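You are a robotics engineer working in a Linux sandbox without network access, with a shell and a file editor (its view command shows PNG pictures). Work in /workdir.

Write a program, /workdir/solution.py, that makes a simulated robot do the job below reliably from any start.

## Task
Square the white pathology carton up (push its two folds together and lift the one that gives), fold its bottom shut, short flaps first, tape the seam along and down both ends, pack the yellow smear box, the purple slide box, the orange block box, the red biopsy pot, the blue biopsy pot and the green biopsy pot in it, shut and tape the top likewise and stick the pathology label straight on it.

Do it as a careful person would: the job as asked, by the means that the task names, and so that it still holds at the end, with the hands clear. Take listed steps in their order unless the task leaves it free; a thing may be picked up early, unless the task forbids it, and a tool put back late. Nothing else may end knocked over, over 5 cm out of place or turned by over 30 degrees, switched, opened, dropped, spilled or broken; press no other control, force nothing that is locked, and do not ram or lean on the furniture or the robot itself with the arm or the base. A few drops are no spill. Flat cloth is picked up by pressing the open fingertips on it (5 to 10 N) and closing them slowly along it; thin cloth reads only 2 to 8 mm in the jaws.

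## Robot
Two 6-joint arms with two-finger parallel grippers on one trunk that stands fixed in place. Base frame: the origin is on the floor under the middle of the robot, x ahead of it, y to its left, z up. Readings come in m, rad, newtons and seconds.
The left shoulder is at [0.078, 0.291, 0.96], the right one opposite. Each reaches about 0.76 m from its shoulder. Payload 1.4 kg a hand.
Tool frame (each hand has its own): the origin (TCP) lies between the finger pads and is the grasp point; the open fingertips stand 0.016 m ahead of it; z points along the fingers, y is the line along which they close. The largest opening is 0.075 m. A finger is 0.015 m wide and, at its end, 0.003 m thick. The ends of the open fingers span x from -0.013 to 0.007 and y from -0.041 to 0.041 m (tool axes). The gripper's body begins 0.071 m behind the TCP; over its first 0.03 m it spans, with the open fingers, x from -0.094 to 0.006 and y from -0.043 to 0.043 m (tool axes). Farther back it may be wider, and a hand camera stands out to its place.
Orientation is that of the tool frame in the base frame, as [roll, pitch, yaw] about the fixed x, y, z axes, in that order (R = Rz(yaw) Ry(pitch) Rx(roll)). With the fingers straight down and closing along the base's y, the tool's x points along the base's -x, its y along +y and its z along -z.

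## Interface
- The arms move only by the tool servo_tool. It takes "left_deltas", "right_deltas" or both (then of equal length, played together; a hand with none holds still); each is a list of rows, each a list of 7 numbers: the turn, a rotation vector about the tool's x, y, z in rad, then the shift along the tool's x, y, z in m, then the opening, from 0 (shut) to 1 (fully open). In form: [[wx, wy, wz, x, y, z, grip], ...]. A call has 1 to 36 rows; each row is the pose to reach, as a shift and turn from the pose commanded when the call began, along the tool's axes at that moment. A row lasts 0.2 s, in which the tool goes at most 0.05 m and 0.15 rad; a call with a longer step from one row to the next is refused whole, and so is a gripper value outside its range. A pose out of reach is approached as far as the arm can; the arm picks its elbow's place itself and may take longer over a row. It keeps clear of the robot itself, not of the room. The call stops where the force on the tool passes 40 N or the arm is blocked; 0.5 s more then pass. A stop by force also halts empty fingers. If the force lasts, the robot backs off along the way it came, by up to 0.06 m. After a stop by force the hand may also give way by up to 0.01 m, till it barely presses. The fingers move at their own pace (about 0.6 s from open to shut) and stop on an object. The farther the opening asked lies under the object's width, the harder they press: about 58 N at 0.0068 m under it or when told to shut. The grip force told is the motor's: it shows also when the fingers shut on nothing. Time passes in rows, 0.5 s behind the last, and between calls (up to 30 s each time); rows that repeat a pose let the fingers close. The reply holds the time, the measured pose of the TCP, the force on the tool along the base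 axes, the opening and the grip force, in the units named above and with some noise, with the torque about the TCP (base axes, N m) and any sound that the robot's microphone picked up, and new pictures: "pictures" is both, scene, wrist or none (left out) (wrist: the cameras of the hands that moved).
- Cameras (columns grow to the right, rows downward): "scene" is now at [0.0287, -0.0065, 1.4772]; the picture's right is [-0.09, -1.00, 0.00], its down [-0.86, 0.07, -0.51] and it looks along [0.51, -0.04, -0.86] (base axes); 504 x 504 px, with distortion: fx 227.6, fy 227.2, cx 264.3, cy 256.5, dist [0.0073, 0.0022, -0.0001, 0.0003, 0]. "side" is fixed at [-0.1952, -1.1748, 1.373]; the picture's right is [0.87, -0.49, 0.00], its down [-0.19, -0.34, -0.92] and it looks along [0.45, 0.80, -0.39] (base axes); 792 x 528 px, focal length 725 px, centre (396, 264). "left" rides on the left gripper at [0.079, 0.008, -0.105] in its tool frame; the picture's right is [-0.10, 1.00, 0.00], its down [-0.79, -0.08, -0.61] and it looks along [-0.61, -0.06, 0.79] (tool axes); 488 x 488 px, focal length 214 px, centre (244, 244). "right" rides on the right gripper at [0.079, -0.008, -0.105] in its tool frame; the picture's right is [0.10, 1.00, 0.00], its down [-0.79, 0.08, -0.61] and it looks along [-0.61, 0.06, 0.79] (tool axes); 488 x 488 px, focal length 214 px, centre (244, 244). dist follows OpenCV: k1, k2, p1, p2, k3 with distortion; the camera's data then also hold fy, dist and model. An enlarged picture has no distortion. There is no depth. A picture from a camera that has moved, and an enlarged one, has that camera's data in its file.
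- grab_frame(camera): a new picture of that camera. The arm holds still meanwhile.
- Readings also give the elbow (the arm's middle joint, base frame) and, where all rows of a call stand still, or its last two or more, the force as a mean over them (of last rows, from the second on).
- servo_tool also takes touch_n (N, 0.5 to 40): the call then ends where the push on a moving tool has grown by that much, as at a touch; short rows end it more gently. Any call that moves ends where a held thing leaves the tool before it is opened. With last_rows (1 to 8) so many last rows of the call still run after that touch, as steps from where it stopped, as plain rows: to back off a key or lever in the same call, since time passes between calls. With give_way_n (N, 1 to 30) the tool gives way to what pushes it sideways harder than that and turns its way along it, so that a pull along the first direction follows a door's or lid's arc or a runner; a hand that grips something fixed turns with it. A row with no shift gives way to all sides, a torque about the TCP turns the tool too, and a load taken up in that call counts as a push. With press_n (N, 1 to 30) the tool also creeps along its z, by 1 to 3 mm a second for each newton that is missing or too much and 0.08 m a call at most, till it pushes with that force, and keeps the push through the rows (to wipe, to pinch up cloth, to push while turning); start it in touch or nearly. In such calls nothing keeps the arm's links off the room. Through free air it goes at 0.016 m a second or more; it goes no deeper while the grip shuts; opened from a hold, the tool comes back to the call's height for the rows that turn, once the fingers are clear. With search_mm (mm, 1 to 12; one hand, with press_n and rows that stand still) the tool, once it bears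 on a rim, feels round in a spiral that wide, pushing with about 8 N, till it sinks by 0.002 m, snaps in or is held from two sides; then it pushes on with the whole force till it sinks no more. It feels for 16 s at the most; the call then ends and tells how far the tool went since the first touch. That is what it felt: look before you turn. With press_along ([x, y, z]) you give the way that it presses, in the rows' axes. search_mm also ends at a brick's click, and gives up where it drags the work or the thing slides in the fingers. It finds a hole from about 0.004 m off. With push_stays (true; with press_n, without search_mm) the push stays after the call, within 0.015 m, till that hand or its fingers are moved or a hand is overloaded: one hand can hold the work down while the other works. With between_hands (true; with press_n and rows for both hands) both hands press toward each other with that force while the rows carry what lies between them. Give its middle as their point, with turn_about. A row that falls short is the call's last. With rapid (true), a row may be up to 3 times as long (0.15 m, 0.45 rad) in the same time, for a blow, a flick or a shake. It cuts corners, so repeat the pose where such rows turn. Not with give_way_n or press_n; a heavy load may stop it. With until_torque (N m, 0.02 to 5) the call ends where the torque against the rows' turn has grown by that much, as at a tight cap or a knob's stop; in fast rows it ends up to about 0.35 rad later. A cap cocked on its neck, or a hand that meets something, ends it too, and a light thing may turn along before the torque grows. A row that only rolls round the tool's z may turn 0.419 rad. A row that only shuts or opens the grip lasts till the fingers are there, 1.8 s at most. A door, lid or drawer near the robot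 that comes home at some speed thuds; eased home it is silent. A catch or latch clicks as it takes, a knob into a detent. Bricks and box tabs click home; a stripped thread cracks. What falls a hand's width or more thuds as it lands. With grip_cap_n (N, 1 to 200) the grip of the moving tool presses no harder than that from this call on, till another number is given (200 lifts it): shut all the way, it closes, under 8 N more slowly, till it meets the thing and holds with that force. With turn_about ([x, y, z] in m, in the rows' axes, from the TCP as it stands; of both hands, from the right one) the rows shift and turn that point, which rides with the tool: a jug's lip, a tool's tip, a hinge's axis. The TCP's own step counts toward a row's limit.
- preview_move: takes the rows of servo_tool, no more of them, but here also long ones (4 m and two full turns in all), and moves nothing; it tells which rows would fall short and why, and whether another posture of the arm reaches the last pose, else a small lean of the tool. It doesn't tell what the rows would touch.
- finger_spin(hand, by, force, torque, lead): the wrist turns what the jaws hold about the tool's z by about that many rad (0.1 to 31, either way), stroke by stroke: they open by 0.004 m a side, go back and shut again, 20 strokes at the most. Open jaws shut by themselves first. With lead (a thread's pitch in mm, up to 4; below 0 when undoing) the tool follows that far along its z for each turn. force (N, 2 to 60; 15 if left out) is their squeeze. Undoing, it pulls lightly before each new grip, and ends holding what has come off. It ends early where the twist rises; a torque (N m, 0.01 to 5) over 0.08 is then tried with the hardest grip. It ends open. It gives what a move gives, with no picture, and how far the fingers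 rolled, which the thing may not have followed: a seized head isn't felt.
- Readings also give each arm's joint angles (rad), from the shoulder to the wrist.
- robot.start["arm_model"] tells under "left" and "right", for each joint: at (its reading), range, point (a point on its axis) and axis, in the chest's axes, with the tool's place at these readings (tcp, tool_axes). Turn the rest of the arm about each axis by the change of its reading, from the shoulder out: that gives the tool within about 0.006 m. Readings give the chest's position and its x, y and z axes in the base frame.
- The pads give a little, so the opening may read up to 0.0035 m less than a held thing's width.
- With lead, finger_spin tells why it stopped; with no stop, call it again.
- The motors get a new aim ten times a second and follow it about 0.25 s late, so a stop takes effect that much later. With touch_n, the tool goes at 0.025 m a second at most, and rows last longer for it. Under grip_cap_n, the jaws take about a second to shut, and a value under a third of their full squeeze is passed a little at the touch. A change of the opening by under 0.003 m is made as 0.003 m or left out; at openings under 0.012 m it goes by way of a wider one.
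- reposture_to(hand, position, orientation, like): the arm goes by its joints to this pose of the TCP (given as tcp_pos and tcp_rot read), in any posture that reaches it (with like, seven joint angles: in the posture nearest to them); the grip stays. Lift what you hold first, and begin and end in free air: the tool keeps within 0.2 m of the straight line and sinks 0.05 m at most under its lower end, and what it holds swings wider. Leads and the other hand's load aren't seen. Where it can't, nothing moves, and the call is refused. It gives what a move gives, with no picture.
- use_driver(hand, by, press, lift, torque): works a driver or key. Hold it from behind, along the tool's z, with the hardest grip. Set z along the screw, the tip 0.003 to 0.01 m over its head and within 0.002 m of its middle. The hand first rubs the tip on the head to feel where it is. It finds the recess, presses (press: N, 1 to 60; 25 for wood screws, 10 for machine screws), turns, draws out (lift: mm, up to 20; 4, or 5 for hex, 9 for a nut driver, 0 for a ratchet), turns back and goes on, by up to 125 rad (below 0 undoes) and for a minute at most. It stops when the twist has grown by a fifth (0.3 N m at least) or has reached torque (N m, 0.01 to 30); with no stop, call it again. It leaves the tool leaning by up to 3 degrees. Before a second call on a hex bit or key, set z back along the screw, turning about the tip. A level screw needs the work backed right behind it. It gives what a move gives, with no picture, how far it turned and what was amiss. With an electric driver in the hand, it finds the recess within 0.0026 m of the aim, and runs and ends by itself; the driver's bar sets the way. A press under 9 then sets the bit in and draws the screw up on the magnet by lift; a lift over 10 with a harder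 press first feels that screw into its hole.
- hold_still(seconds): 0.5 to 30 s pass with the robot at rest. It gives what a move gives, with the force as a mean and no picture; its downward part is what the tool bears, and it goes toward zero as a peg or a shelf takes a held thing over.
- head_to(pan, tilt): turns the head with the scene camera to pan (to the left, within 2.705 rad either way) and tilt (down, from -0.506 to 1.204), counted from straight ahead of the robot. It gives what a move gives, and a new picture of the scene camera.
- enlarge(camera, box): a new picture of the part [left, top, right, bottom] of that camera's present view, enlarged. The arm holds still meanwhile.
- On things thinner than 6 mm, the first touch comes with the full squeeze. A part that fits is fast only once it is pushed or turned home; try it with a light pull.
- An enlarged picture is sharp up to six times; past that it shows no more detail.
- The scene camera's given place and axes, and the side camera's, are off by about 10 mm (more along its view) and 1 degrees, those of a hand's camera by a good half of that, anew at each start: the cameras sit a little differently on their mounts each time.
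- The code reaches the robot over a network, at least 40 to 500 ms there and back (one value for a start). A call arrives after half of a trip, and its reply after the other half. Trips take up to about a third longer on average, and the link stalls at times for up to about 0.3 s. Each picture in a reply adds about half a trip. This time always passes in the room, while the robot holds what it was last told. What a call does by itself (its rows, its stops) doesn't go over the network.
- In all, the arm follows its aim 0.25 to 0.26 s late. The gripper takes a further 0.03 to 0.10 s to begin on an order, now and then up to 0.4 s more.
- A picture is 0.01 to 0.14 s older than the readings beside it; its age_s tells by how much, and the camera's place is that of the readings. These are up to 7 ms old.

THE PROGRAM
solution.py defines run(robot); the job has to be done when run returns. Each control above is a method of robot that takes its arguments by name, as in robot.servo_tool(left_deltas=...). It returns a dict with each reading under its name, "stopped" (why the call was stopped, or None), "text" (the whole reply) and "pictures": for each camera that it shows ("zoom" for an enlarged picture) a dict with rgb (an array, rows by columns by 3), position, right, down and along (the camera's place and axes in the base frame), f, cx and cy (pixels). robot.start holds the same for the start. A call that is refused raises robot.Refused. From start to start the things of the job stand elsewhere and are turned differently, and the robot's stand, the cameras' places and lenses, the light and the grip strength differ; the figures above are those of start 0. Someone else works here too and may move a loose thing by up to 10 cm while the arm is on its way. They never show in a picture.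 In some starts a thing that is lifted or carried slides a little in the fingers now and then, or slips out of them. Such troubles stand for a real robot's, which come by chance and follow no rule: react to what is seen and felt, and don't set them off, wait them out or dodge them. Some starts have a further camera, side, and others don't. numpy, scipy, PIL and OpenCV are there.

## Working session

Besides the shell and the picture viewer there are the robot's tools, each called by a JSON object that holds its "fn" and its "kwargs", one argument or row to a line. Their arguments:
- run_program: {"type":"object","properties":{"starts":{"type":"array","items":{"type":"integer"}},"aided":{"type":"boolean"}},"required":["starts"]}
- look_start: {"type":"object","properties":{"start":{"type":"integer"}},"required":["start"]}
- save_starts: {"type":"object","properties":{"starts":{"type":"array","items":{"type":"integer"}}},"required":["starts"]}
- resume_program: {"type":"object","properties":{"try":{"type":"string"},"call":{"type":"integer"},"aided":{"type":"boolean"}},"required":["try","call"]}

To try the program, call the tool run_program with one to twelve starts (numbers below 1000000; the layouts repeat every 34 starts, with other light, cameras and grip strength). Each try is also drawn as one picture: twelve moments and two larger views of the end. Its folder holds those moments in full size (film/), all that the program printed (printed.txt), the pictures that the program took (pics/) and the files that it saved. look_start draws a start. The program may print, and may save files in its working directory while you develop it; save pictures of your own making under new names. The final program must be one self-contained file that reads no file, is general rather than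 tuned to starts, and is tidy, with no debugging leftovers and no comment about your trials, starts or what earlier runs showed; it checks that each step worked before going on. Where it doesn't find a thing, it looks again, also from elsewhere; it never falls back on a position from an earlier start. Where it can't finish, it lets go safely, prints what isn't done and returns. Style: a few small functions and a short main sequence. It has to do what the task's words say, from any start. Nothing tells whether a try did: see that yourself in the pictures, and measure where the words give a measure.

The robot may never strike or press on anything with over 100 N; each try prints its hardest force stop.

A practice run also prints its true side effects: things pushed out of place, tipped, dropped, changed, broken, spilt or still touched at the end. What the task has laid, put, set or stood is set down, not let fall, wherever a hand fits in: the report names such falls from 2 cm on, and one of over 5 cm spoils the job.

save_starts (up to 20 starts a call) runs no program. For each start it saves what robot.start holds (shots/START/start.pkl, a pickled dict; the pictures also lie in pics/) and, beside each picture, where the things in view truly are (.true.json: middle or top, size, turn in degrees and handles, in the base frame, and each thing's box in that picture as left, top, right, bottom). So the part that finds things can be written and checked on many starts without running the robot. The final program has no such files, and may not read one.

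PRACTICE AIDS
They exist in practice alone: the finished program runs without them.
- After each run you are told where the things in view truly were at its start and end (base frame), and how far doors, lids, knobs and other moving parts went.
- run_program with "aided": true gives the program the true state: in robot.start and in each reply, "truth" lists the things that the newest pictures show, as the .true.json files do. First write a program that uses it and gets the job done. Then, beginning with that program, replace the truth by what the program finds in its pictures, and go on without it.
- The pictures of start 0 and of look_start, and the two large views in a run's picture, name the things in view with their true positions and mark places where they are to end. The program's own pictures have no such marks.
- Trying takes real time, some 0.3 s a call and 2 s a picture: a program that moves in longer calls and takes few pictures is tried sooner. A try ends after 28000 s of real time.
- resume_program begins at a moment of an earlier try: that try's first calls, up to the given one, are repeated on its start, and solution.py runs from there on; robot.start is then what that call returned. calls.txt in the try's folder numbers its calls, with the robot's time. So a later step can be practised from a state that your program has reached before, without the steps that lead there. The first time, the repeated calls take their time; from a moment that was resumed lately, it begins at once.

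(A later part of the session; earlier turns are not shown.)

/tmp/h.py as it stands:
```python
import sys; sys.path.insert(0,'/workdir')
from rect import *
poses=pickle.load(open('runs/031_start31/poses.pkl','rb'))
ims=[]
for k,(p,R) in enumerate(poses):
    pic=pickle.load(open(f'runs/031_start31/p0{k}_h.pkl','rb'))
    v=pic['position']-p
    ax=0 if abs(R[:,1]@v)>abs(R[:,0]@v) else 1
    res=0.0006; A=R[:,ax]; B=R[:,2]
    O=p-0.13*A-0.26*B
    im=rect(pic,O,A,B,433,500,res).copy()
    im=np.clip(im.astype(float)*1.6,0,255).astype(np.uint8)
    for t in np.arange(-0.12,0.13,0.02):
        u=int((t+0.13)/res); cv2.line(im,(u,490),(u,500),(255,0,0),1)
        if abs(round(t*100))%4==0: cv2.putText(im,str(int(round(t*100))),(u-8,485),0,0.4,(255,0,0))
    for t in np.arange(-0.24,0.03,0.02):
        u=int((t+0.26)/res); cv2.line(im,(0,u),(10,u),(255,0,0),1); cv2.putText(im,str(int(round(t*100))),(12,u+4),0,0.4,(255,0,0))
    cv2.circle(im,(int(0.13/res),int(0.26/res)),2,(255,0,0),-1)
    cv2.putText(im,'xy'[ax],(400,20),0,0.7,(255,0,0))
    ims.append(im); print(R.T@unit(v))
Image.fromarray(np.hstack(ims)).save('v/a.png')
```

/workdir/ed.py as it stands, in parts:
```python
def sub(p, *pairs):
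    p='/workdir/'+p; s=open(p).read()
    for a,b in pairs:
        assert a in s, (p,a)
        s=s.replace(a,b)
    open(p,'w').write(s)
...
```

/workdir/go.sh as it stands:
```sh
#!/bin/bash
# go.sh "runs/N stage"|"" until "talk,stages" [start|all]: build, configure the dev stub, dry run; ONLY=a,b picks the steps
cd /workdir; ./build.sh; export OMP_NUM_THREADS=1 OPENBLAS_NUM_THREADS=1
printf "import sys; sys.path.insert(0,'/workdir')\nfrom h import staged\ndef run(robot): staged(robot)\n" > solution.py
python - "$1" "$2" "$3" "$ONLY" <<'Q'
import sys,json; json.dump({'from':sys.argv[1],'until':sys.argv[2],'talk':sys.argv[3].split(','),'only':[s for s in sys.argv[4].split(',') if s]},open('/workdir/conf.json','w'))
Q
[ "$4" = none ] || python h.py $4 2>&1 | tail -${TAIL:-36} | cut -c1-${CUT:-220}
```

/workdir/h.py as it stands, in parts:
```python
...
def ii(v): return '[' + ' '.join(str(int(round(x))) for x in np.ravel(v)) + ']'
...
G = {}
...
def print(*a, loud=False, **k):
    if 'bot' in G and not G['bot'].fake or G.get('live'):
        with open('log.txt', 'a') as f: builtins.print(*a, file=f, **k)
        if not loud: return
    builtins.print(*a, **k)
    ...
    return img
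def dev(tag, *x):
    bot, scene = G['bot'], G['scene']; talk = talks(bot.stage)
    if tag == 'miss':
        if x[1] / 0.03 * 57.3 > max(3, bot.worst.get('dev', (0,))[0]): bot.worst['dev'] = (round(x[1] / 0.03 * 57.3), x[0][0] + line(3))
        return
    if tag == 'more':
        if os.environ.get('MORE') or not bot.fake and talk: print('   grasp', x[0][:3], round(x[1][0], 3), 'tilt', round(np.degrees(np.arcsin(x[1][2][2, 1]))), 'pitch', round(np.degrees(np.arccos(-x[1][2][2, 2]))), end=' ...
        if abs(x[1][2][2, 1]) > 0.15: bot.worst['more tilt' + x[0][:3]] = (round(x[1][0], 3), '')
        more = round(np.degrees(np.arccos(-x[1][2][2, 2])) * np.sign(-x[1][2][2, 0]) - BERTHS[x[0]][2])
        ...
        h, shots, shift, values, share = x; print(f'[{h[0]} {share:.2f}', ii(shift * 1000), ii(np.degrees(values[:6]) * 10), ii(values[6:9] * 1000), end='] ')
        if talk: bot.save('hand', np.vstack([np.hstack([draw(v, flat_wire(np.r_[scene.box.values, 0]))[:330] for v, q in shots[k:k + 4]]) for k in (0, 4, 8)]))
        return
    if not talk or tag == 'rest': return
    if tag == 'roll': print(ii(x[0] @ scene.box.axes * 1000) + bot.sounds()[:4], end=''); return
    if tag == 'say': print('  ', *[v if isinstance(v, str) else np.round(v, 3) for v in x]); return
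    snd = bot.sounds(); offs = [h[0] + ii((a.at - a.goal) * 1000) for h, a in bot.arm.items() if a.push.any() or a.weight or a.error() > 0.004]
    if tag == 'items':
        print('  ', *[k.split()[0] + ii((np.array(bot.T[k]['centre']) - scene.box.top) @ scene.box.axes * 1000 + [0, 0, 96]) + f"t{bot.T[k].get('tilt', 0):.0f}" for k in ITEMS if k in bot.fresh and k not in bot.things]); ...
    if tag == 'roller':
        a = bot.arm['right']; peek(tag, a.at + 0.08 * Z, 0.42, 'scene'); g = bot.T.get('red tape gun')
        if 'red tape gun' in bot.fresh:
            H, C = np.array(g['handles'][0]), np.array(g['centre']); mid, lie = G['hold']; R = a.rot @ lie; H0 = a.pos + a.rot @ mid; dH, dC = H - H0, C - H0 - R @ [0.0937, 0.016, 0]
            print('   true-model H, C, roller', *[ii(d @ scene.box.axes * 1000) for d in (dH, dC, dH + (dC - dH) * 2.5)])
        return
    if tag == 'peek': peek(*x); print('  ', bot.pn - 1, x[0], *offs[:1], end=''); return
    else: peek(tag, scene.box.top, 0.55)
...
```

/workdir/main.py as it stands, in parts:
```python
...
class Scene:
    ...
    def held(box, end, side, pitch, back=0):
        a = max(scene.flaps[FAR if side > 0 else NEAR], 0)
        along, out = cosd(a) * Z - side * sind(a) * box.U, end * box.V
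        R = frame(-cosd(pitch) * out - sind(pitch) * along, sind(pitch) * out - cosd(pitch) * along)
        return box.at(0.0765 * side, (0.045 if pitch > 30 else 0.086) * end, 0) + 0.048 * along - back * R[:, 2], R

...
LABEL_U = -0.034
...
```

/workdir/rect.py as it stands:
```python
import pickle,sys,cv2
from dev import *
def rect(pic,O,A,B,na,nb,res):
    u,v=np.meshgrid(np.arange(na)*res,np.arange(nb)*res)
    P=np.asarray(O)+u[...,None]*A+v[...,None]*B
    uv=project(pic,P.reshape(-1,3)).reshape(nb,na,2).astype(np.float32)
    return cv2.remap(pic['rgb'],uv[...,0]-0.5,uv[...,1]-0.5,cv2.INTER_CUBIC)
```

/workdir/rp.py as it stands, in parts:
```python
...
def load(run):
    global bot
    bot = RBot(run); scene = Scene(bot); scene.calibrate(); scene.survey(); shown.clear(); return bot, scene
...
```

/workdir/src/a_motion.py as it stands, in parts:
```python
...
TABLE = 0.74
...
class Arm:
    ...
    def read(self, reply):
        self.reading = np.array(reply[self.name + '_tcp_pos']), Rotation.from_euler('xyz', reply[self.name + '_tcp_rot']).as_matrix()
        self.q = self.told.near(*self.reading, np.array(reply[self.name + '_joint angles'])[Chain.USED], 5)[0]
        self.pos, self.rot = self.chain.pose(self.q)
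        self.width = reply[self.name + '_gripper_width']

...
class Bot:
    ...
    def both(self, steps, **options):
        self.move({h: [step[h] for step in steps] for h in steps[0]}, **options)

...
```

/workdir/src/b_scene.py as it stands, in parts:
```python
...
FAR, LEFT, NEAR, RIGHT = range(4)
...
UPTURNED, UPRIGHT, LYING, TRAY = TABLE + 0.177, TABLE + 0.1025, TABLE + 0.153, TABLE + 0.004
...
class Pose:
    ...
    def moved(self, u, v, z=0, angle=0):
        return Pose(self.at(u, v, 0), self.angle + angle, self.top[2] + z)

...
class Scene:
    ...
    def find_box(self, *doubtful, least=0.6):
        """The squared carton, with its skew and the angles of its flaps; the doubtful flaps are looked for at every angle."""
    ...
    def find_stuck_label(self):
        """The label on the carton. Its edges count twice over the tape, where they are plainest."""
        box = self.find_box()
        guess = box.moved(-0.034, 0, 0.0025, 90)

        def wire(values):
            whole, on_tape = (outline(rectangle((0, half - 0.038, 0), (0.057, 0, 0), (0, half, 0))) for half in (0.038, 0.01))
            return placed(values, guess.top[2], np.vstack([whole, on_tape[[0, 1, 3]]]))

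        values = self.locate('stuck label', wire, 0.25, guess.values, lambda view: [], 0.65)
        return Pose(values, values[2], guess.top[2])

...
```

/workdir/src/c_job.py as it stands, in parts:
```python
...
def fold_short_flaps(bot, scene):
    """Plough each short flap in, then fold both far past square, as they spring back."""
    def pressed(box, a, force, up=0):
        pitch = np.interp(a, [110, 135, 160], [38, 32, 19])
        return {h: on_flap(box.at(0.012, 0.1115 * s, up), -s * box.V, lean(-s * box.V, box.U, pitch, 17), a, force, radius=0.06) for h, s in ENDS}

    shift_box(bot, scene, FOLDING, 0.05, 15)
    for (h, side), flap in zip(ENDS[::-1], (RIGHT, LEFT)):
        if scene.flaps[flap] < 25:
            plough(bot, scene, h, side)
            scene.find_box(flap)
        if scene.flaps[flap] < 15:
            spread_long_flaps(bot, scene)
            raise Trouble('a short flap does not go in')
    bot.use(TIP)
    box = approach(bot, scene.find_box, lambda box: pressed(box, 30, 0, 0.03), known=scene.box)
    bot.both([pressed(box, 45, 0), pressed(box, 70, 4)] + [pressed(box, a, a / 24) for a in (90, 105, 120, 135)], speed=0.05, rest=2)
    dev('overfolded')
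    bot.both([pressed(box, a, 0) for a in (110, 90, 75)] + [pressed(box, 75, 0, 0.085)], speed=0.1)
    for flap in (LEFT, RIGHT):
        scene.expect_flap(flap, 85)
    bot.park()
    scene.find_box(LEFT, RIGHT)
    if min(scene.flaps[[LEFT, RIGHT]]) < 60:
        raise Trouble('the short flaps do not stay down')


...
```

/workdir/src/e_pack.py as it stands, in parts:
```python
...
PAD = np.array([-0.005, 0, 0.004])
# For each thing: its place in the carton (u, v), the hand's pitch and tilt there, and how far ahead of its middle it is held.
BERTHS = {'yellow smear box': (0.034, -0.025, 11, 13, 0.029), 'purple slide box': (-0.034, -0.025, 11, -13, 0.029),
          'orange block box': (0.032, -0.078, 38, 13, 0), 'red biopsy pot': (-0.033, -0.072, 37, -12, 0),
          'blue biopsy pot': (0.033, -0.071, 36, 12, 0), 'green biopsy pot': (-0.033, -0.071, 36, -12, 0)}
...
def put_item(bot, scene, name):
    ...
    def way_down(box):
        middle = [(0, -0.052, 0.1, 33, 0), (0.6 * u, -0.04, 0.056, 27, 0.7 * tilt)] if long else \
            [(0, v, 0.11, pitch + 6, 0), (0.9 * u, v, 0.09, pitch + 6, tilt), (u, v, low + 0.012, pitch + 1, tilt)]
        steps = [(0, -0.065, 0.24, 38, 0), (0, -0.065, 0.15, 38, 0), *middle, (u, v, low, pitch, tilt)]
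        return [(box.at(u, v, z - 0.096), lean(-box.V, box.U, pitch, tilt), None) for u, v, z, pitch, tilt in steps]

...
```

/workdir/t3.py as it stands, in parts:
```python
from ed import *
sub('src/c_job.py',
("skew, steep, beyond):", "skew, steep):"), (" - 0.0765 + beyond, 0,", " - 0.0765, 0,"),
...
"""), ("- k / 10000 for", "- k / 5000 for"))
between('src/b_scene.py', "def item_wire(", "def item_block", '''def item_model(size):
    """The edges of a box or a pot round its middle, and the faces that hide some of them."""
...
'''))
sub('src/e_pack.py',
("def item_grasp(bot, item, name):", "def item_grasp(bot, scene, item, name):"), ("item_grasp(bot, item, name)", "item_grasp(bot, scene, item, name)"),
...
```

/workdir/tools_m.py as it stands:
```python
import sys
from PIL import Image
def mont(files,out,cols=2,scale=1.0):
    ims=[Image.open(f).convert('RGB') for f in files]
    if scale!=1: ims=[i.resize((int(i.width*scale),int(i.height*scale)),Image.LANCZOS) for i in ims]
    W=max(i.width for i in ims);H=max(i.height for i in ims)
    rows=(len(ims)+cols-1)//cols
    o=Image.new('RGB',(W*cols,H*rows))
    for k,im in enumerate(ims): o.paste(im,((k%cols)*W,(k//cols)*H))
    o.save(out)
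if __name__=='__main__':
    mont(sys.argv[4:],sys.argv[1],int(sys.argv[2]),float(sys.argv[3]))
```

```bash
cd /workdir && sed -n 200,250p h.py | cut -c1-330; ls runs/126_start2040 | grep -v "^p[0-9]" | tr '\n' ' '; echo; grep -h "shorts" runs/12[356]_start*/log.txt | cut -c1-150 | head -40
```

```text
    if C.get('only'): steps = [(n, getattr(m, n, None) or dict(steps)[n]) for n in C['only']]
    if C['from'] and not quiet:
        run, stage = C['from'].split(); bot, scene = pickle.load(open(f'/workdir/{run}/ck_{stage}.pkl', 'rb')); bot.robot = robot; bot.pn = 0
        if not C.get('only'): steps = steps[names.index(stage) + 1:]
        if fake: scene.__class__ = FakeScene
    else:
        bot = DevBot(robot); scene = (FakeScene if fake else DevScene)(bot); scene.layout = layout
    if fake: robot.bot = bot
    else: G['live'] = True
    G.update(bot=bot, scene=scene)
    if fake: m.Arm.holds = lambda *a: True; bot.dry = True
    for name, f in steps:
        bot.stage = name; bot.worst = {}; t = time.time()
        try: f(bot, scene)
        except MISHAPS as e:
            tb = [x for x in traceback.extract_tb(e.__traceback__) if x.name not in ('staged', '<lambda>', 'go', 'both', 'move', 'travel', 'reach', 'route', '<listcomp>')]
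            msg = f"FAIL {name} {' '.join(f'{x.name[:8]}:{x.lineno}' for x in tb)} {e}"
            if quiet: return log + [msg]
            print(msg, 'call', bot.n, loud=True)
            if not fake: pickle.dump(bot.J, open('joints.pkl', 'wb'))
            break
        if not fake: pickle.dump(bot.J, open('joints.pkl', 'wb')); bot.robot = None; pickle.dump((bot, scene), open(f'ck_{name}.pkl', 'wb')); bot.robot = robot
        if quiet: log += [f'{name} {k}={v[0]}@{v[1]}' for k, v in bot.worst.items() if k in ('bend', 'dev') or k.startswith('more') or k == 'detour' and v[0] > 2.5 or k == 'rest' and v[1] < 0.025 or k[1:] == 'gap' and v[0] < float(os.environ.get('G', -0.003)) or k[1:] == 'slack' and v[0] < float(os.environ.get('S', 0.01))]
        elif fake: print('==', name, *[f'{k}={v[0]}@{v[1]}' for k, v in bot.worst.items()], f'{time.time() - t:.1f}s')
        else: print(f'\n== {name} {bot.n}')
        if name == C['until']: break
    return log
def dry(n, quiet=True):
    import h
    return h.staged(h.Fake(pickle.load(open(f'/workdir/shots/{n}/start.pkl', 'rb'))), n, quiet)
if __name__ == '__main__':
    if sys.argv[1:] == ['all']:
        with multiprocessing.Pool(os.cpu_count()) as pool:
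            for n, log in enumerate(pool.map(dry, range(34))):
                if log: print(n, *[l.replace("'", '') for l in log], sep=' | ')
    else: dry(int(sys.argv[1]) if len(sys.argv) > 1 else 31, False)
calls.txt ck_blue.pkl ck_calL.pkl ck_calR.pkl ck_green.pkl ck_gunback.pkl ck_gunturn.pkl ck_longs.pkl ck_longs2.pkl ck_orange.pkl ck_purple.pkl ck_red.pkl ck_rub.pkl ck_shorts.pkl ck_shorts2.pkl ck_square.pkl ck_stand.pkl ck_stand2.pkl ck_stick.pkl ck_survey.pkl ck_swap.pkl ck_tape.pkl ck_tape2.pkl ck_tipover.pkl ck_turn.pkl ck_yellow.pkl film film.png joints.pkl log.txt pics printed.txt solution.py trace.txt 
== shorts 350
   ASTRAY 362 shorts left 11 0.0
   ASTRAY 363 shorts left 2 0.0
== shorts 397
== shorts 284
   ASTRAY 272 shorts left 12 0.0
   ASTRAY 273 shorts left 2 0.0
== shorts 307
   RETRY 332 shorts fold_sho:1591 plough:1566 approach:1317 find_box:1076 locate:1018 the carton is not seen
   RETRY 372 shorts fold_sho:1586 shift_bo:1648 find_box:1076 locate:1018 the carton is not seen
   RETRY 412 shorts fold_sho:1586 shift_bo:1648 find_box:1076 locate:1018 the carton is not seen
== shorts 548
== shorts2 1102
   ASTRAY 308 shorts right 13 0.0
   ASTRAY 308 shorts right 13 0.0
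   ASTRAY 322 shorts right 9 0.0
   ASTRAY 323 shorts right 3 0.0
   RETRY 358 shorts fold_sho:1594 a short flap does not go in
   ASTRAY 370 shorts left 16 0.0
   ASTRAY 371 shorts left 2 0.0
   RETRY 410 shorts fold_sho:1594 a short flap does not go in
   ASTRAY 446 shorts right 14 0.0
   ASTRAY 446 shorts right 14 0.0
   ASTRAY 452 shorts right 9 0.0
   ASTRAY 453 shorts right 2 0.0
   ASTRAY 464 shorts left 9 0.0
   ASTRAY 465 shorts left 2 0.0
== shorts 498
== shorts2 1325
   ASTRAY 272 shorts right 10 0.0
   ASTRAY 273 shorts right 3 0.0
== shorts 322
   ASTRAY 815 shorts2 left 11 0.0
   ASTRAY 816 shorts2 left 2 0.0
== shorts2 847
   RETRY 291 shorts fold_sho:1591 plough:1566 approach:1320 the right hand cannot reach [ 0.559 -0.088  0.877]
   ASTRAY 330 shorts left 12 0.0
   ASTRAY 330 shorts left 12 0.0
   ASTRAY 346 shorts left 10 0.0
   ASTRAY 347 shorts left 1 0.0
```

```bash
cd /workdir && for d in runs/12[356]_start*; do echo $d $(grep -h "^== \(purple\|green\|shorts\|shorts2\|longs\|longs2\) " $d/log.txt | tr '\n' ' '); done; ls runs/126_start2040/pics | grep -c true; ls runs/126_start2040/pics | tail -3; grep -h "longs" runs/12[356]_start*/log.txt | grep RETRY | cut -c1-150
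```

```text
runs/123_start1005
runs/123_start1007
runs/123_start20
runs/123_start25
runs/125_start1013 == shorts 350
runs/125_start1015 == shorts 397
runs/125_start1018 == shorts 284
runs/125_start1020 == shorts 307
runs/126_start2040 == shorts 548 == longs 637 == purple 848 == green 1027 == shorts2 1102 == longs2 1171
runs/126_start2045 == shorts 498 == longs 584 == purple 1068 == green 1251 == shorts2 1325 == longs2 1395
runs/126_start2046 == shorts 322 == longs 406 == purple 620 == green 779 == shorts2 847 == longs2 915
runs/126_start2047 == shorts 376 == longs 463 == purple 699 == green 875 == shorts2 948 == longs2 1074
runs/126_start2048 == shorts 325 == longs 409 == purple 692 == green 863 == shorts2 937 == longs2 1005
runs/126_start2063 == shorts 445 == longs 535 == purple 756 == green 957 == shorts2 1104 == longs2 1174
runs/126_start2066 == shorts 337 == longs 419 == purple 632 == green 816 == shorts2 884 == longs2 954
runs/126_start2069 == shorts 406 == longs 494 == purple 709 == green 891 == shorts2 966 == longs2 1033
0
997_scene.png
998_zoom.json
998_zoom.png
   RETRY 1018 longs2 fold_lon:1709 the long flaps do not stay down
```

```bash
cd /workdir && python - <<'E'
import h,glob
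from h import *
import __main__
for d in sorted(glob.glob('runs/126_start*')):
    out=[d[-4:]]
    for st,w in (('shorts','bottom'),('longs','bottom'),('shorts2','top'),('longs2','top')):
        bot,scene=pickle.load(open(f'{d}/ck_{st}.pkl','rb'))
        out.append(st+ii(scene.flaps)+' true'+ii([bot.T[f'C {s} {w} flap']['now'] if f'C {s} {w} flap' in bot.fresh else -1 for s in ('front','left','back','right')]))
    builtins.print(*out)
E
```

```text
2040 shorts[-2 85 -2 76] true[-1 -1 -1 -1] longs[43 87 46 81] true[-1 -1 -1 -1] shorts2[-2 76 -3 71] true[-1 -1 -1 -1] longs2[41 74 46 71] true[-1 -1 -1 -1]
2045 shorts[-13 80 0 75] true[-1 -1 -1 -1] longs[44 86 45 87] true[-1 -1 -1 -1] shorts2[-2 72 0 70] true[-1 -1 -1 -1] longs2[41 72 45 73] true[-1 -1 -1 -1]
2046 shorts[-1 84 -2 78] true[-1 -1 -1 -1] longs[43 88 46 80] true[-1 -1 -1 -1] shorts2[-3 71 0 90] true[-1 -1 -1 -1] longs2[39 69 46 86] true[-1 -1 -1 -1]
2047 shorts[-5 82 -1 78] true[-1 -1 -1 -1] longs[44 87 44 87] true[-1 -1 -1 -1] shorts2[-2 71 -1 71] true[-1 -1 -1 -1] longs2[44 85 45 86] true[-1 -1 -1 -1]
2048 shorts[-5 80 0 75] true[-1 -1 -1 -1] longs[43 87 45 87] true[-1 -1 -1 -1] shorts2[0 70 -2 70] true[-1 -1 -1 -1] longs2[43 67 45 71] true[-1 -1 -1 -1]
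2063 shorts[-9 83 -1 78] true[-1 -1 -1 -1] longs[43 86 46 76] true[-1 -1 -1 -1] shorts2[-2 76 2 73] true[-1 -1 -1 -1] longs2[43 86 45 74] true[-1 -1 -1 -1]
2066 shorts[-9 79 0 74] true[-1 -1 -1 -1] longs[46 87 44 80] true[-1 -1 -1 -1] shorts2[-3 71 -2 70] true[-1 -1 -1 -1] longs2[40 71 44 70] true[-1 -1 -1 -1]
2069 shorts[-5 84 0 83] true[-1 -1 -1 -1] longs[45 87 44 87] true[-1 -1 -1 -1] shorts2[-3 67 0 70] true[-1 -1 -1 -1] longs2[46 74 44 71] true[-1 -1 -1 -1]
```

```bash
cd /workdir && cat ed.py | head -20 && python - <<'E'
from ed import *
import re
def rep(f,a,b):
    s=open(f).read(); assert s.count(a)==1,(f,a,s.count(a)); open(f,'w').write(s.replace(a,b))
rep('src/c_job.py','''    """Plough each short flap in, then fold both far past square, as they spring back."""''','''    """Plough each short flap in, then fold both far past square, as they spring back. The top's go less far, and are held longer."""''')
rep('src/c_job.py','''    bot.both([pressed(box, 45, 0), pressed(box, 70, 4)] + [pressed(box, a, a / 24) for a in (90, 105, 120, 135)], speed=0.05, rest=2)
''','''    way = [pressed(box, 45, 0), pressed(box, 70, 4)] + [pressed(box, a, a / 24) for a in (90, 105, 120, 135)]
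    bot.both(way, speed=0.05, rest=50 if box.top[2] == UPRIGHT else 2)
''')
rep('src/c_job.py','''    scene.find_box(LEFT, RIGHT)
    if min(''','''    scene.find_box(LEFT, RIGHT)
    dev('sprung')
    if min(''')
rep('src/e_pack.py',"(0.032, -0.078, 38, 13, 0)","(0.032, -0.085, 38, 13, 0)")
rep('src/b_scene.py',"guess = box.moved(-0.034, 0, 0.0025, 90)","guess = box.moved(LABEL_U, 0, 0.0025, 90)")
E
grep -n "UPRIGHT" src/b_scene.py | head; grep -n "def both" -A6 src/a_motion.py; NOROUTE=1 CUT=250 TAIL=40 G=-0.012 S=0 ./go.sh "" longs2 "all" all
```

```text
def sub(p, *pairs):
    p='/workdir/'+p; s=open(p).read()
    for a,b in pairs:
        assert a in s, (p,a)
        s=s.replace(a,b)
    open(p,'w').write(s)
def between(p, a, b, new):
    p='/workdir/'+p; s=open(p).read(); i=s.index(a); j=s.index(b,i+1) if b else len(s)
    open(p,'w').write(s[:i]+new+s[j:])
10:UPTURNED, UPRIGHT, LYING, TRAY = TABLE + 0.177, TABLE + 0.1025, TABLE + 0.153, TABLE + 0.004
411:    def both(self, steps, **options):
412-        self.move({h: [step[h] for step in steps] for h in steps[0]}, **options)
413-
414-    def release(self, h, grip):
415-        """Open the fingers, and only then lift the cap on their force."""
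416-        self.go(h, grip=grip, rest=2)
417-        self.go(h, rest=0, grip_cap_n=200)
0 | stand more stand=r[-1 55 -20 0]@0.007
1 | stand more stand=r[-1 55 -20 0]@0.007 | yellow more yel=11@
3 | stand more stand=l[1 55 -20 0]@0.005
5 | gunturn rest=[30 -39 69]@0.013
6 | stand more stand=l[1 50 -20 0]@-0.0
7 | stand more stand=r[-1 55 -20 0]@0.007
8 | stand more stand=r[-1 55 -20 0]@0.007
11 | purple dev=5@lput_item:2182
12 | gunturn rest=[34 -29 107]@0.015 | stand2 more stand=r[-1 55 -20 0]@0.007
15 | stand more stand=r[-1 55 -20 0]@0.007 | gunturn rest=[32 -26 -95]@0.019
16 | purple dev=3@lput_item:2182
19 | gunturn rest=[32 -20 111]@0.02 | stand2 more stand=r[-1 55 -20 0]@0.007
20 | stand more stand=r[-1 55 -20 0]@0.007 | gunturn rest=[29 -18 103]@0.019 | purple dev=3@lput_item:2182
21 | stand more stand=r[-1 55 -20 0]@0.007
22 | stand more stand=r[-1 55 -20 0]@0.007
23 | stand more stand=r[-1 55 0 1]@0.007 | gunturn rest=[39 -45 52]@0.019 | longs more way0=7@l[1 -1 48] | tipover dev=4@rclasp:1762 | stand2 more stand=r[-1 55 -20 0]@0.007 | yellow dev=10@lput_item:2188 | purple dev=13@lput_item:2182 | orange dev=1
25 | stand more stand=r[-1 55 -20 0]@0.007 | purple more pur=21@
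26 | stand more stand=l[1 50 -20 0]@-0.005
28 | yellow more yel=11@
29 | stand more stand=r[-1 55 0 1]@0.007 | shorts more way0=7@l[1 -1 48] | stand2 more stand=r[-1 55 -20 0]@0.007 | yellow dev=5@lput_item:2188 | purple dev=8@lput_item:2182 | orange dev=5@lput_item:2188 | red dev=5@lput_item:2188
31 | orange more ora=-20@
32 | gunturn rest=[29 -23 94]@0.004 | stand2 more stand=r[-1 55 -20 0]@0.007
33 | stand more stand=r[-1 55 -20 0]@0.007 | gunturn rest=[35 -39 58]@0.012 | purple more tiltpur=-0.041@ | purple more pur=27@
```

```bash
cd /workdir && sed -i 's/rest=50 if box.top\[2\] == UPRIGHT else 2/rest=50 if np.isclose(box.top[2], UPRIGHT) else 2/' src/c_job.py && ./go.sh "runs/126_start2069 purple" longs2 "orange,red,shorts2,longs2" none; cat conf.json; sed -n 709,710p runs/126_start2069/calls.txt
```

```text
{"from": "runs/126_start2069 purple", "until": "longs2", "talk": ["orange", "red", "shorts2", "longs2"], "only": []}709 1139.0 s grab_frame
710 1142.6 s servo_tool
```

{"fn": "resume_program", "kwargs": {
  "try": "126_start2069",
  "call": 709,
  "aided": true
}}

```text
start 2069: the program crashed; ended at 1159 s after 11 calls; force stops 0; side effects: lab blocks is still touched; picture: runs/129_start2069/film.png
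truly, at the start (base frame, m): white pathology carton middle [0.508, 0.015, 0.742], turned -85.0 degrees; yellow smear box middle [0.425, 0.199, 0.755], turned 9.0 degrees; white pathology carton inside top [0.464, 0.011, 0.818], turned -85.0 degrees; purple slide box middle [0.403, 0.367, 0.759], turned 10.0 degrees; orange block box middle [0.414, 0.283, 0.761], turned 4.0 degrees; red biopsy pot middle [0.497, 0.379, 0.765], turned 7.0 degrees; blue biopsy pot middle [0.509, 0.295, 0.765], turned 7.0 degrees; green biopsy pot middle [0.52, 0.211, 0.765], turned 7.0 degrees; pathology label middle [0.537, -0.508, 0.815], turned -103.0 degrees; white pathology carton front bottom flap middle [0.42, 0.007, 0.742], turned to 0.0 degrees (shut 90.0, open 0.0); white pathology carton left bottom flap middle [0.42, 0.042, 0.748], turned to 0.0 degrees (shut 90.0, open 0.0); white pathology carton back bottom flap middle [0.432, -0.142, 0.751], turned to 0.0 degrees (shut 90.0, open 0.0); white pathology carton right bottom flap middle [0.439, -0.177, 0.744], turned to -0.0 degrees (shut 90.0, open 0.0); specimen tray middle [0.454, 0.288, 0.746], turned 7.0 degrees; white pathology carton left wall middle [0.505, 0.05, 0.748], turned to 2.0 degrees (shut 90.0, open 0.0); white pathology carton back wall middle [0.521, -0.135, 0.751], turned to 178.0 degrees (shut 90.0, open 0.0)
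truly, at the end (base frame, m): white pathology carton middle [0.522, -0.004, 0.792], turned -72.0 degrees; yellow smear box middle [0.476, -0.011, 0.757], turned -74.0 degrees; white pathology carton inside top [0.449, -0.028, 0.748], turned -72.0 degrees; purple slide box middle [0.422, -0.044, 0.761], turned -70.0 degrees; orange block box middle [0.41, 0.286, 0.819], turned 3.0 degrees; red biopsy pot middle [0.497, 0.379, 0.765], turned 7.0 degrees; blue biopsy pot middle [0.509, 0.295, 0.765], turned 7.0 degrees; green biopsy pot middle [0.52, 0.211, 0.765], turned 7.0 degrees; pathology label middle [0.537, -0.508, 0.815], turned -103.0 degrees; specimen tray middle [0.454, 0.288, 0.746], turned 7.0 degrees; white pathology carton left wall middle [0.414, 0.077, 0.792], turned to 88.9 degrees (shut 90.0, open 0.0); white pathology carton left top flap middle [0.414, 0.077, 0.877], turned to -0.6 degrees (shut 90.0, open 0.0); white pathology carton left bottom flap middle [0.427, 0.041, 0.746], turned to 89.9 degrees (shut 90.0, open 0.0); white pathology carton front top flap middle [0.521, -0.004, 0.881], turned to 1.2 degrees (shut 90.0, open 0.0); white pathology carton front bottom flap middle [0.486, -0.016, 0.742], turned to 90.2 degrees (shut 90.0, open 0.0); white pathology carton back bottom flap middle [0.413, -0.043, 0.742], turned to 90.2 degrees (shut 90.0, open 0.0)
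truly, parts that move: white pathology carton front bottom flap turns from 90 (shut) to 0 (open) degrees: 0 at the start, -7.3 to 90.3 on the way, 90.2 at the end; white pathology carton left bottom flap turns from 90 (shut) to 0 (open) degrees: 0 at the start, 0 to 148.5 on the way, 89.9 at the end; white pathology carton back bottom flap turns from 90 (shut) to 0 (open) degrees: 0 at the start, -13.9 to 90.3 on the way, 90.2 at the end; white pathology carton right bottom flap turns from 90 (shut) to 0 (open) degrees: -0 at the start, -0 to 147.3 on the way, 89.9 at the end; white pathology carton left wall turns from 90 (shut) to 0 (open) degrees: 2 at the start, 2 to 135 on the way, 88.9 at the end; white pathology carton back wall turns from 90 (shut) to 0 (open) degrees: 178 at the start, 45 to 178 on the way, 91.1 at the end; white pathology carton left top flap turns from 90 (shut) to 0 (open) degrees: 0 at the start, -0.6 to 0 on the way, -0.6 at the end; white pathology carton front top flap turns from 90 (shut) to 0 (open) degrees: 0 at the start, -13.3 to 6.6 on the way, 1.2 at the end
Traceback (most recent call last):
  File "solution.py", line 3, in run
    def run(robot): staged(robot)
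                    ~~~~~~^^^^^^^
  File "/workdir/h.py", line 213, in staged
    try: f(bot, scene)
         ~^^^^^^^^^^^^
  File "/workdir/main.py", line 2384, in <lambda>
    STEPS = [(name, lambda bot, scene, step=step: persist(bot, scene, *step)) for name, step in zip(NAMES, sum(JOB.values(), []))]
                                                  ~~~~~~~^^^^^^^^^^^^^^^^^^^
  File "/workdir/main.py", line 2360, in persist
    return step(bot, scene, *details)
  File "/workdir/main.py", line 2207, in pack
    put_item(bot, scene, name)
    ~~~~~~~~^^^^^^^^^^^^^^^^^^
  File "/workdir/main.py", line 2178, in put_item
    way = way_down(approach(bot, scene.find_box, lambda box: {'left': way_down(box)[0]}, scene.box_close_up))
                   ~~~~~~~~^^^^^^^^^^^^^^^^^^^^^^^^^^^^^^^^^^^^^^^^^^^^^^^^^^^^^^^^^^^^^^^^^^^^^^^^^^^^^^^^^
  File "/workdir/main.py", line 1322, in approach
    thing, before = known or find(), None
                             ~~~~^^
  File "/workdir/main.py", line 1078, in find_box
    values = self.locate('carton', wire, 0.46, guess, hints, least, check, (3, 6, 6, 6, 6))
  File "/workdir/main.py", line 1019, in locate
    share, values = max((result for guess in group for result in fits(guess)), key=lambda result: result[0], default=(0, None))
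                    ~~~^^^^^^^^^^^^^^^^^^^^^^^^^^^^^^^^^^^^^^^^^^^^^^^^^^^^^^^^^^^^^^^^^^^^^^^^^^^^^^^^^^^^^^^^^^^^^^^^^^^^^^^^
  File "/workdir/main.py", line 1019, in <genexpr>
    share, values = max((result for guess in group for result in fits(guess)), key=lambda result: result[0], default=(0, None))
                                                                 ~~~~^^^^^^^
  File "/workdir/main.py", line 1009, in fits
    view = self.look(wire(guess)[0].mean((0, 1)), size)
                     ~~~~^^^^^^^
  File "/workdir/main.py", line 1051, in wire
    return carton_wire(values, height, self.deep)
                                       ^^^^^^^^^
AttributeError: 'DevScene' object has no attribute 'deep'
```

```bash
cd /workdir && grep -n "deep" src/*.py | cut -c1-170 && python - <<'E'
from ed import *
sub('h.py',("        if fake: scene.__class__ = FakeScene\n","        if fake: scene.__class__ = FakeScene\n        if not hasattr(scene, 'deep'): scene.deep = UPRIGHT - TABLE\n"))
E
```

```text
src/b_scene.py:84:def carton_wire(values, height, deep):
src/b_scene.py:86:    When it lies, so deep and with its open end to the robot, the middle is that of its upper wall."""
src/b_scene.py:87:    skew, flaps, drop = values[3], values[4:], (deep if height == LYING else height - TABLE) * Z
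src/b_scene.py:173:        self.items, self.gape, self.pried, self.taped, self.deep = {}, 0, False, False, UPTURNED - TABLE
src/b_scene.py:209:        """How deep each cell lies in the mask."""
src/b_scene.py:376:            return carton_wire(values, height, self.deep)
src/b_scene.py:434:        return carton_wire(np.r_[values, self.skew, self.flaps], self.box.top[2], self.deep)
src/c_job.py:489:    scene.deep = UPRIGHT - TABLE
```

{"fn": "resume_program", "kwargs": {
  "try": "126_start2069",
  "call": 709,
  "aided": true
}}

```text
start 2069: the program ran to its end; ended at 1653 s after 299 calls; force stops 0; side effects: none; picture: runs/130_start2069/film.png
truly, at the start (base frame, m): white pathology carton middle [0.508, 0.015, 0.742], turned -85.0 degrees; yellow smear box middle [0.425, 0.199, 0.755], turned 9.0 degrees; white pathology carton inside top [0.464, 0.011, 0.818], turned -85.0 degrees; purple slide box middle [0.403, 0.367, 0.759], turned 10.0 degrees; orange block box middle [0.414, 0.283, 0.761], turned 4.0 degrees; red biopsy pot middle [0.497, 0.379, 0.765], turned 7.0 degrees; blue biopsy pot middle [0.509, 0.295, 0.765], turned 7.0 degrees; green biopsy pot middle [0.52, 0.211, 0.765], turned 7.0 degrees; pathology label middle [0.537, -0.508, 0.815], turned -103.0 degrees; white pathology carton front bottom flap middle [0.42, 0.007, 0.742], turned to 0.0 degrees (shut 90.0, open 0.0); white pathology carton left bottom flap middle [0.42, 0.042, 0.748], turned to 0.0 degrees (shut 90.0, open 0.0); white pathology carton back bottom flap middle [0.432, -0.142, 0.751], turned to 0.0 degrees (shut 90.0, open 0.0); white pathology carton right bottom flap middle [0.439, -0.177, 0.744], turned to -0.0 degrees (shut 90.0,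 open 0.0); specimen tray middle [0.454, 0.288, 0.746], turned 7.0 degrees; white pathology carton left wall middle [0.505, 0.05, 0.748], turned to 2.0 degrees (shut 90.0, open 0.0); white pathology carton back wall middle [0.521, -0.135, 0.751], turned to 178.0 degrees (shut 90.0, open 0.0)
truly, at the end (base frame, m): white pathology carton middle [0.445, -0.089, 0.793], turned 146.0 degrees; yellow smear box middle [0.474, -0.055, 0.757], turned 145.0 degrees; white pathology carton inside top [0.488, -0.026, 0.748], turned 146.0 degrees; purple slide box middle [0.5, 0.003, 0.76], turned 147.0 degrees; red biopsy pot middle [0.45, 0.037, 0.768], turned -144.0 degrees; blue biopsy pot middle [0.558, -0.036, 0.768], turned 68.0 degrees; green biopsy pot middle [0.522, -0.09, 0.768], turned 55.0 degrees; pathology label middle [0.537, -0.508, 0.815], turned -103.0 degrees; red tape gun middle [0.428, -0.362, 0.769], turned 78.0 degrees; label feeder middle [0.562, -0.514, 0.777], turned -103.0 degrees; specimen tray middle [0.454, 0.288, 0.746], turned 7.0 degrees
truly, parts that move: white pathology carton front bottom flap turns from 90 (shut) to 0 (open) degrees: 0 at the start, 0 to 90.2 on the way, 89.9 at the end; white pathology carton left bottom flap turns from 90 (shut) to 0 (open) degrees: 0 at the start, 0 to 89.9 on the way, 89.7 at the end; white pathology carton back bottom flap turns from 90 (shut) to 0 (open) degrees: 0 at the start, 0 to 90.2 on the way, 89.9 at the end; white pathology carton right bottom flap turns from 90 (shut) to 0 (open) degrees: -0 at the start, -0 to 89.9 on the way, 89.7 at the end; white pathology carton left wall turns from 90 (shut) to 0 (open) degrees: 2 at the start, 2 to 88.9 on the way, 88.9 at the end; white pathology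 carton back wall turns from 90 (shut) to 0 (open) degrees: 178 at the start, 91.1 to 178 on the way, 91.1 at the end; white pathology carton left top flap turns from 90 (shut) to 0 (open) degrees: -0.6 at the start, -2.6 to 130 on the way, 87.4 at the end; white pathology carton front top flap turns from 90 (shut) to 0 (open) degrees: 1.2 at the start, -0.9 to 79.9 on the way, 44 at the end
```

```bash
cd /workdir && cat $(ls -d runs/13*_start2069 | tail -1)/log.txt | cut -c1-260
```

```text
   grasp ora 0.015 tilt 0 pitch 38   fit 0 close 1.00/102 [407 285 4 -3] 
   fit 1 close 1.00/32 [489 383 -3 -1] 
   fit 2 close 0.87/32 [498 299 -3 -1] 
   grasp ora 0.015 tilt 0 pitch 38   grasp ora 0.015 tilt 0 pitch 38   down [0.655 0.952 2.141] 68.0
   3 gripped l[-5 -2 -4]   fit 5 close 0.92/437 [450 -35 19 -2] 
   6 low l[0 1 -1]   8 inside 661   yellow[30 11 10]t3 purple[-32 -4 14]t3 orange[32 -72 17]t0

== orange 742
   grasp red 0.015 tilt 0 pitch 37   fit 9 close 0.89/47 [489 375 -3 -5] 
   fit 10 close 0.74/27 [502 284 -3 -8] 
   grasp red 0.015 tilt 0 pitch 37   grasp red 0.015 tilt 0 pitch 37   down [2.789 0.299 2.538] 64.0
   11 gripped l[-3 -2 -1]   fit 13 close 0.91/406 [460 -47 17 -1] 
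   14 low l[1 2 2]   16 inside 399   yellow[30 11 10]t3 purple[-31 -4 14]t3 orange[32 -72 17]t0 red[-31 -65 21]t0

== red 776
   way 7 left [1, 1, 48]
   way 7 right [-1, -1, 48]

== swap 822
   31 inside 415
== blue 852
   36 inside 360
== green 880
   40 ploughed  btf=1 ftf=-1 lbf=90 ltf=92 lw=89 rbf=90 rtf=-1 rw=89 [0.388, -0.021, 0.792] 101.0 90 r[-6 -11 -7]
   ASTRAY 907 shorts2 left 10 0.0
   ASTRAY 908 shorts2 left 1 0.0
   44 ploughed  btf=1 bw=91 ftf=-1 lbf=90 ltf=47 lw=89 rtf=87 rw=89 [0.386, -0.017, 0.792] 100.0 90 l[-2 5 -2] r[-5 -3 -2]
   47 overfolded  btf=1 bw=91 lbf=90 ltf=130 lw=89 rtf=130 rw=89 [0.386, -0.017, 0.792] 100.0 90 l[-1 6 2] r[2 -3 1]
   49 sprung   [0.386, -0.017, 0.792] 100.0 90

== shorts2 941
   way 7 left [1, 1, 48]
   56 pressed r[5 15 9]   57 84  bbf=90 btf=80 bw=91 fbf=90 ftf=-1 ltf=89 rtf=89 rw=89 [0.445, -0.091, 0.793] 148.0 90 l[0 0 2]
   62 84  bbf=90 btf=46 bw=91 fbf=90 ftf=80 ltf=89 rtf=89 rw=89 [0.445, -0.09, 0.793] 145.0 90 l[-2 -2 4] r[-2 3 1]

== longs2 1008
```

```bash
cd /workdir && python - <<'E'
from ed import *
sub('src/e_pack.py',("(0.032, -0.085, 38, 13, 0)","(0.032, -0.083, 38, 13, 0)"),
("[(0, v, 0.11, pitch + 6, 0), (0.9 * u, v, 0.09, pitch + 6, tilt), (u, v, low + 0.012, pitch + 1, tilt)]",
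 "[(0, -0.071, 0.11, pitch + 6, 0), (0.9 * u, (v - 0.071) / 2, 0.09, pitch + 6, tilt), (u, v, low + 0.012, pitch + 1, tilt)]"),
("and how far ahead of its middle it is held.\n","and how far ahead of its middle it is held.\n# The orange box goes right against the end wall, to clear the yellow one.\n"))
sub('h.py',("ii((np.array(bot.T[k]['centre']) - scene.box.top) @ scene.box.axes * 1000 + [0, 0, 96])","ii((np.array(bot.T[k]['centre']) - true_middle()) @ scene.box.axes * 1000)"),
("def dev(tag, *x):","def true_middle():\n    t = G['bot'].T['C inside']; return np.array(t.get('top') or t['centre'])\ndef dev(tag, *x):"))
E
python - <<'E'
import h,pickle,builtins
from h import *
bot,scene=pickle.load(open('runs/130_start2069/ck_red.pkl','rb')); builtins.print(bot.T['C inside'], 'C inside' in bot.fresh)
E
./go.sh "runs/126_start2069 purple" red "orange,red,shorts2,longs2" none
```

```text
{'name': 'white pathology carton inside', 'top': [0.459, -0.042, 0.748], 'size': [0.208, 0.138], 'yaw': -74.0} True
```

{"fn": "resume_program", "kwargs": {
  "try": "126_start2069",
  "call": 709,
  "aided": true
}}

```text
start 2069: the program ran to its end; ended at 1244 s after 69 calls; force stops 0; side effects: none; picture: runs/131_start2069/film.png
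truly, at the start (base frame, m): white pathology carton middle [0.508, 0.015, 0.742], turned -85.0 degrees; yellow smear box middle [0.425, 0.199, 0.755], turned 9.0 degrees; white pathology carton inside top [0.464, 0.011, 0.818], turned -85.0 degrees; purple slide box middle [0.403, 0.367, 0.759], turned 10.0 degrees; orange block box middle [0.414, 0.283, 0.761], turned 4.0 degrees; red biopsy pot middle [0.497, 0.379, 0.765], turned 7.0 degrees; blue biopsy pot middle [0.509, 0.295, 0.765], turned 7.0 degrees; green biopsy pot middle [0.52, 0.211, 0.765], turned 7.0 degrees; pathology label middle [0.537, -0.508, 0.815], turned -103.0 degrees; white pathology carton front bottom flap middle [0.42, 0.007, 0.742], turned to 0.0 degrees (shut 90.0, open 0.0); white pathology carton left bottom flap middle [0.42, 0.042, 0.748], turned to 0.0 degrees (shut 90.0, open 0.0); white pathology carton back bottom flap middle [0.432, -0.142, 0.751], turned to 0.0 degrees (shut 90.0, open 0.0); white pathology carton right bottom flap middle [0.439, -0.177, 0.744], turned to -0.0 degrees (shut 90.0, open 0.0); specimen tray middle [0.454, 0.288, 0.746], turned 7.0 degrees; white pathology carton left wall middle [0.505, 0.05, 0.748], turned to 2.0 degrees (shut 90.0, open 0.0); white pathology carton back wall middle [0.521, -0.135, 0.751], turned to 178.0 degrees (shut 90.0, open 0.0)
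truly, at the end (base frame, m): white pathology carton middle [0.532, -0.017, 0.792], turned -73.0 degrees; yellow smear box middle [0.485, -0.022, 0.757], turned -75.0 degrees; white pathology carton inside top [0.458, -0.039, 0.748], turned -73.0 degrees; purple slide box middle [0.43, -0.054, 0.761], turned -72.0 degrees; orange block box middle [0.507, -0.096, 0.764], turned -68.0 degrees; red biopsy pot middle [0.444, -0.114, 0.768], turned -1.0 degrees; blue biopsy pot middle [0.509, 0.295, 0.765], turned 7.0 degrees; green biopsy pot middle [0.52, 0.211, 0.765], turned 7.0 degrees; pathology label middle [0.537, -0.508, 0.815], turned -103.0 degrees; white pathology carton left top flap middle [0.426, 0.067, 0.877], turned to -0.6 degrees (shut 90.0, open 0.0); white pathology carton front top flap middle [0.531, -0.017, 0.881], turned to 1.2 degrees (shut 90.0, open 0.0); white pathology carton back top flap middle [0.386, -0.063, 0.881], turned to 1.2 degrees (shut 90.0, open 0.0); white pathology carton left wall middle [0.426, 0.067, 0.792], turned to 88.9 degrees (shut 90.0, open 0.0); white pathology carton back wall middle [0.385, -0.064, 0.792], turned to 91.1 degrees (shut 90.0, open 0.0); white pathology carton right top flap middle [0.491, -0.148, 0.877], turned to -1.5 degrees (shut 90.0, open 0.0); white pathology carton left bottom flap middle [0.438, 0.03, 0.746], turned to 89.9 degrees (shut 90.0, open 0.0)
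truly, parts that move: white pathology carton front bottom flap turns from 90 (shut) to 0 (open) degrees: 0 at the start, 0 to 90.2 on the way, 90.1 at the end; white pathology carton left bottom flap turns from 90 (shut) to 0 (open) degrees: 0 at the start, 0 to 89.9 on the way, 89.9 at the end; white pathology carton back bottom flap turns from 90 (shut) to 0 (open) degrees: 0 at the start, 0 to 90.2 on the way, 90.2 at the end; white pathology carton right bottom flap turns from 90 (shut) to 0 (open) degrees: -0 at the start, -0 to 89.9 on the way, 89.9 at the end; white pathology carton left wall turns from 90 (shut) to 0 (open) degrees: 2 at the start, 2 to 88.9 on the way, 88.9 at the end; white pathology carton back wall turns from 90 (shut) to 0 (open) degrees: 178 at the start, 91.1 to 178 on the way, 91.1 at the end; white pathology carton left top flap turns from 90 (shut) to 0 (open) degrees: -0.6 at the start, -0.6 to -0.6 on the way, -0.6 at the end; white pathology carton front top flap turns from 90 (shut) to 0 (open) degrees: 1.2 at the start, 1.2 to 1.2 on the way, 1.2 at the end
```

```bash
cd /workdir && d=$(ls -d runs/13*_start2069 | tail -1); cat $d/log.txt | cut -c1-260; grep " orange put_item" $d/trace.txt | cut -c1-90
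```

```text
   grasp ora 0.015 tilt 0 pitch 38   fit 0 close 1.00/102 [407 285 4 -3] 
   fit 1 close 1.00/32 [489 383 -3 -1] 
   fit 2 close 0.87/32 [498 299 -3 -1] 
   grasp ora 0.015 tilt 0 pitch 38   grasp ora 0.015 tilt 0 pitch 38   down [0.227 2.571 2.135] 68.0
   3 gripped   fit 5 close 0.91/433 [450 -35 19 -2] 
   6 low l[1 -1 0]   8 inside 664   yellow[31 9 9]t3 purple[-31 -6 13]t3 orange[31 -69 16]t0

== orange 743
   grasp red 0.015 tilt 0 pitch 37   fit 9 close 0.92/48 [489 376 -3 -5] 
   fit 10 close 0.74/27 [503 283 -3 -9] 
   grasp red 0.015 tilt 0 pitch 37   grasp red 0.015 tilt 0 pitch 37   down [ 1.16 -2.39  2.52] 64.0
   11 gripped r[0 1 3]   fit 13 close 0.93/404 [458 -44 18 1] 
   14 low l[1 1 0]   16 inside 417   yellow[31 9 9]t3 purple[-31 -6 13]t3 orange[31 -69 16]t0 red[-35 -68 20]t0

== red 778
724 orange put_item:2179 l[468 -92 983]e[-2 -1 -3]F[0 0 0]w46 q[69 88 61 107 123 -49][0 -1
726 orange put_item:2179 l[473 -95 985]e[2 1 1]F[0 0 0]w46 q[69 90 59 106 125 -48][0 0 0 0
727 orange put_item:2179 l[471 -97 978]e[0 -1 -7]F[0 0 0]w46 q[69 90 61 105 123 -47][0 0 2
728 orange put_item:2179 l[470 -95 978]e[-1 1 -7]F[0 0 0]w46 q[69 91 59 107 124 -47][0 1 0
729 orange put_item:2179 l[473 -96 985]e[2 0 1]F[0 0 0]w46 q[69 90 59 106 124 -47][0 0 0 -
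730 orange put_item:2181 l[473 -104 854]e[-1 -2 0]F[0 0 0]w46 q[69 84 127 36 118 -45][0 0 
731 orange put_item:2181 l[502 -96 835]e[0 2 1]F[0 0 0]w46 q[70 87 133 20 134 -57][0 0 -1 
732 orange put_item:2182 l[504 -98 835]e[1 0 1]F[0 0 0]w46 q[70 87 133 19 134 -58][0 0 0 0
733 orange put_item:2181 l[508 -104 793]e[1 -1 2]F[0 0 0]w46 q[72 100 121 23 140 -58][0 -1
734 orange put_item:2182 l[508 -104 792]e[0 -1 1]F[0 0 0]w46 q[72 101 120 25 139 -58][0 0 
735 orange put_item:2183 l[508 -104 779]e[1 -1 0]F[0 0 0]w46 q[72 105 117 25 141 -57][0 0 
739 orange put_item:2189 l[472 -98 986]e[1 -2 1]F[0 0 0]w55 q[70 90 58 107 124 -48][0 1 -2
```

```bash
cd /workdir && python - <<'E'
import h,pickle,builtins,glob
from h import *
for d in ('runs/130_start2069','runs/131_start2069'):
  for f in sorted(glob.glob(d+'/p0*.pkl'))[3:13]:
    D=pickle.load(open(f,'rb')); T=D['truth']
    builtins.print(f[-20:], *[(k[:3],T[k].get('centre') or T[k]['top'],T[k].get('yaw'),T[k].get('tilt')) for k in ('orange block box','C inside','C right wall') if k in T], T.get('C right top flap',{}).get('now'))
E
python tools_m.py /tmp/m.png 3 1 runs/131_start2069/p003*.png runs/131_start2069/p005*.png runs/131_start2069/p006*.png; grep -n "def hand_shape\|^HAND\b\|^BODY\|^PALM" -A10 src/a_motion.py | head -40
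```

```text
069/p003_gripped.pkl ('ora', [0.414, 0.284, 0.761], 3.0, 0) None
p004_fit_carton2.pkl ('ora', [0.414, 0.284, 0.821], 3.0, 0) None
9/p005_fit_close.pkl ('ora', [0.468, -0.092, 0.974], -73.0, 1) ('C r', [0.485, -0.136, 0.792], None, None) -0.4
art2069/p006_low.pkl ('ora', [0.514, -0.104, 0.77], -72.0, 14) ('C i', [0.456, -0.041, 0.748], -73.0, None) ('C r', [0.488, -0.149, 0.792], None, None) -1.3
p007_fit_carton2.pkl ('ora', [0.51, -0.102, 0.764], -69.0, 0) ('C i', [0.457, -0.041, 0.748], -73.0, None) ('C r', [0.49, -0.149, 0.792], None, None) -1.4
2069/p008_inside.pkl ('ora', [0.51, -0.102, 0.764], -69.0, 0) ('C i', [0.457, -0.041, 0.748], -73.0, None) -1.4
9/p009_fit_close.pkl ('ora', [0.51, -0.102, 0.764], -69.0, 0) None
9/p010_fit_close.pkl ('ora', [0.51, -0.102, 0.764], -69.0, 0) None
069/p011_gripped.pkl ('ora', [0.51, -0.102, 0.764], -69.0, 0) None
p012_fit_carton2.pkl ('ora', [0.51, -0.102, 0.764], -69.0, 0) None
069/p003_gripped.pkl ('ora', [0.414, 0.286, 0.761], 3.0, 0) None
p004_fit_carton2.pkl ('ora', [0.41, 0.286, 0.82], 3.0, 1) None
9/p005_fit_close.pkl ('ora', [0.467, -0.088, 0.973], -73.0, 1) ('C r', [0.485, -0.136, 0.792], None, None) -0.4
art2069/p006_low.pkl ('ora', [0.513, -0.098, 0.769], -72.0, 13) ('C i', [0.457, -0.039, 0.748], -74.0, None) ('C r', [0.489, -0.147, 0.792], None, None) -1.5
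p007_fit_carton2.pkl ('ora', [0.507, -0.096, 0.764], -68.0, 0) ('C i', [0.458, -0.039, 0.748], -73.0, None) ('C r', [0.49, -0.147, 0.792], None, None) -1.5
2069/p008_inside.pkl ('ora', [0.507, -0.096, 0.764], -68.0, 0) ('C i', [0.458, -0.039, 0.748], -73.0, None) -1.5
9/p009_fit_close.pkl ('ora', [0.507, -0.096, 0.764], -68.0, 0) None
9/p010_fit_close.pkl ('ora', [0.507, -0.096, 0.764], -68.0, 0) None
069/p011_gripped.pkl ('ora', [0.507, -0.096, 0.764], -68.0, 0) None
p012_fit_carton2.pkl ('ora', [0.507, -0.096, 0.764], -68.0, 0) None
```

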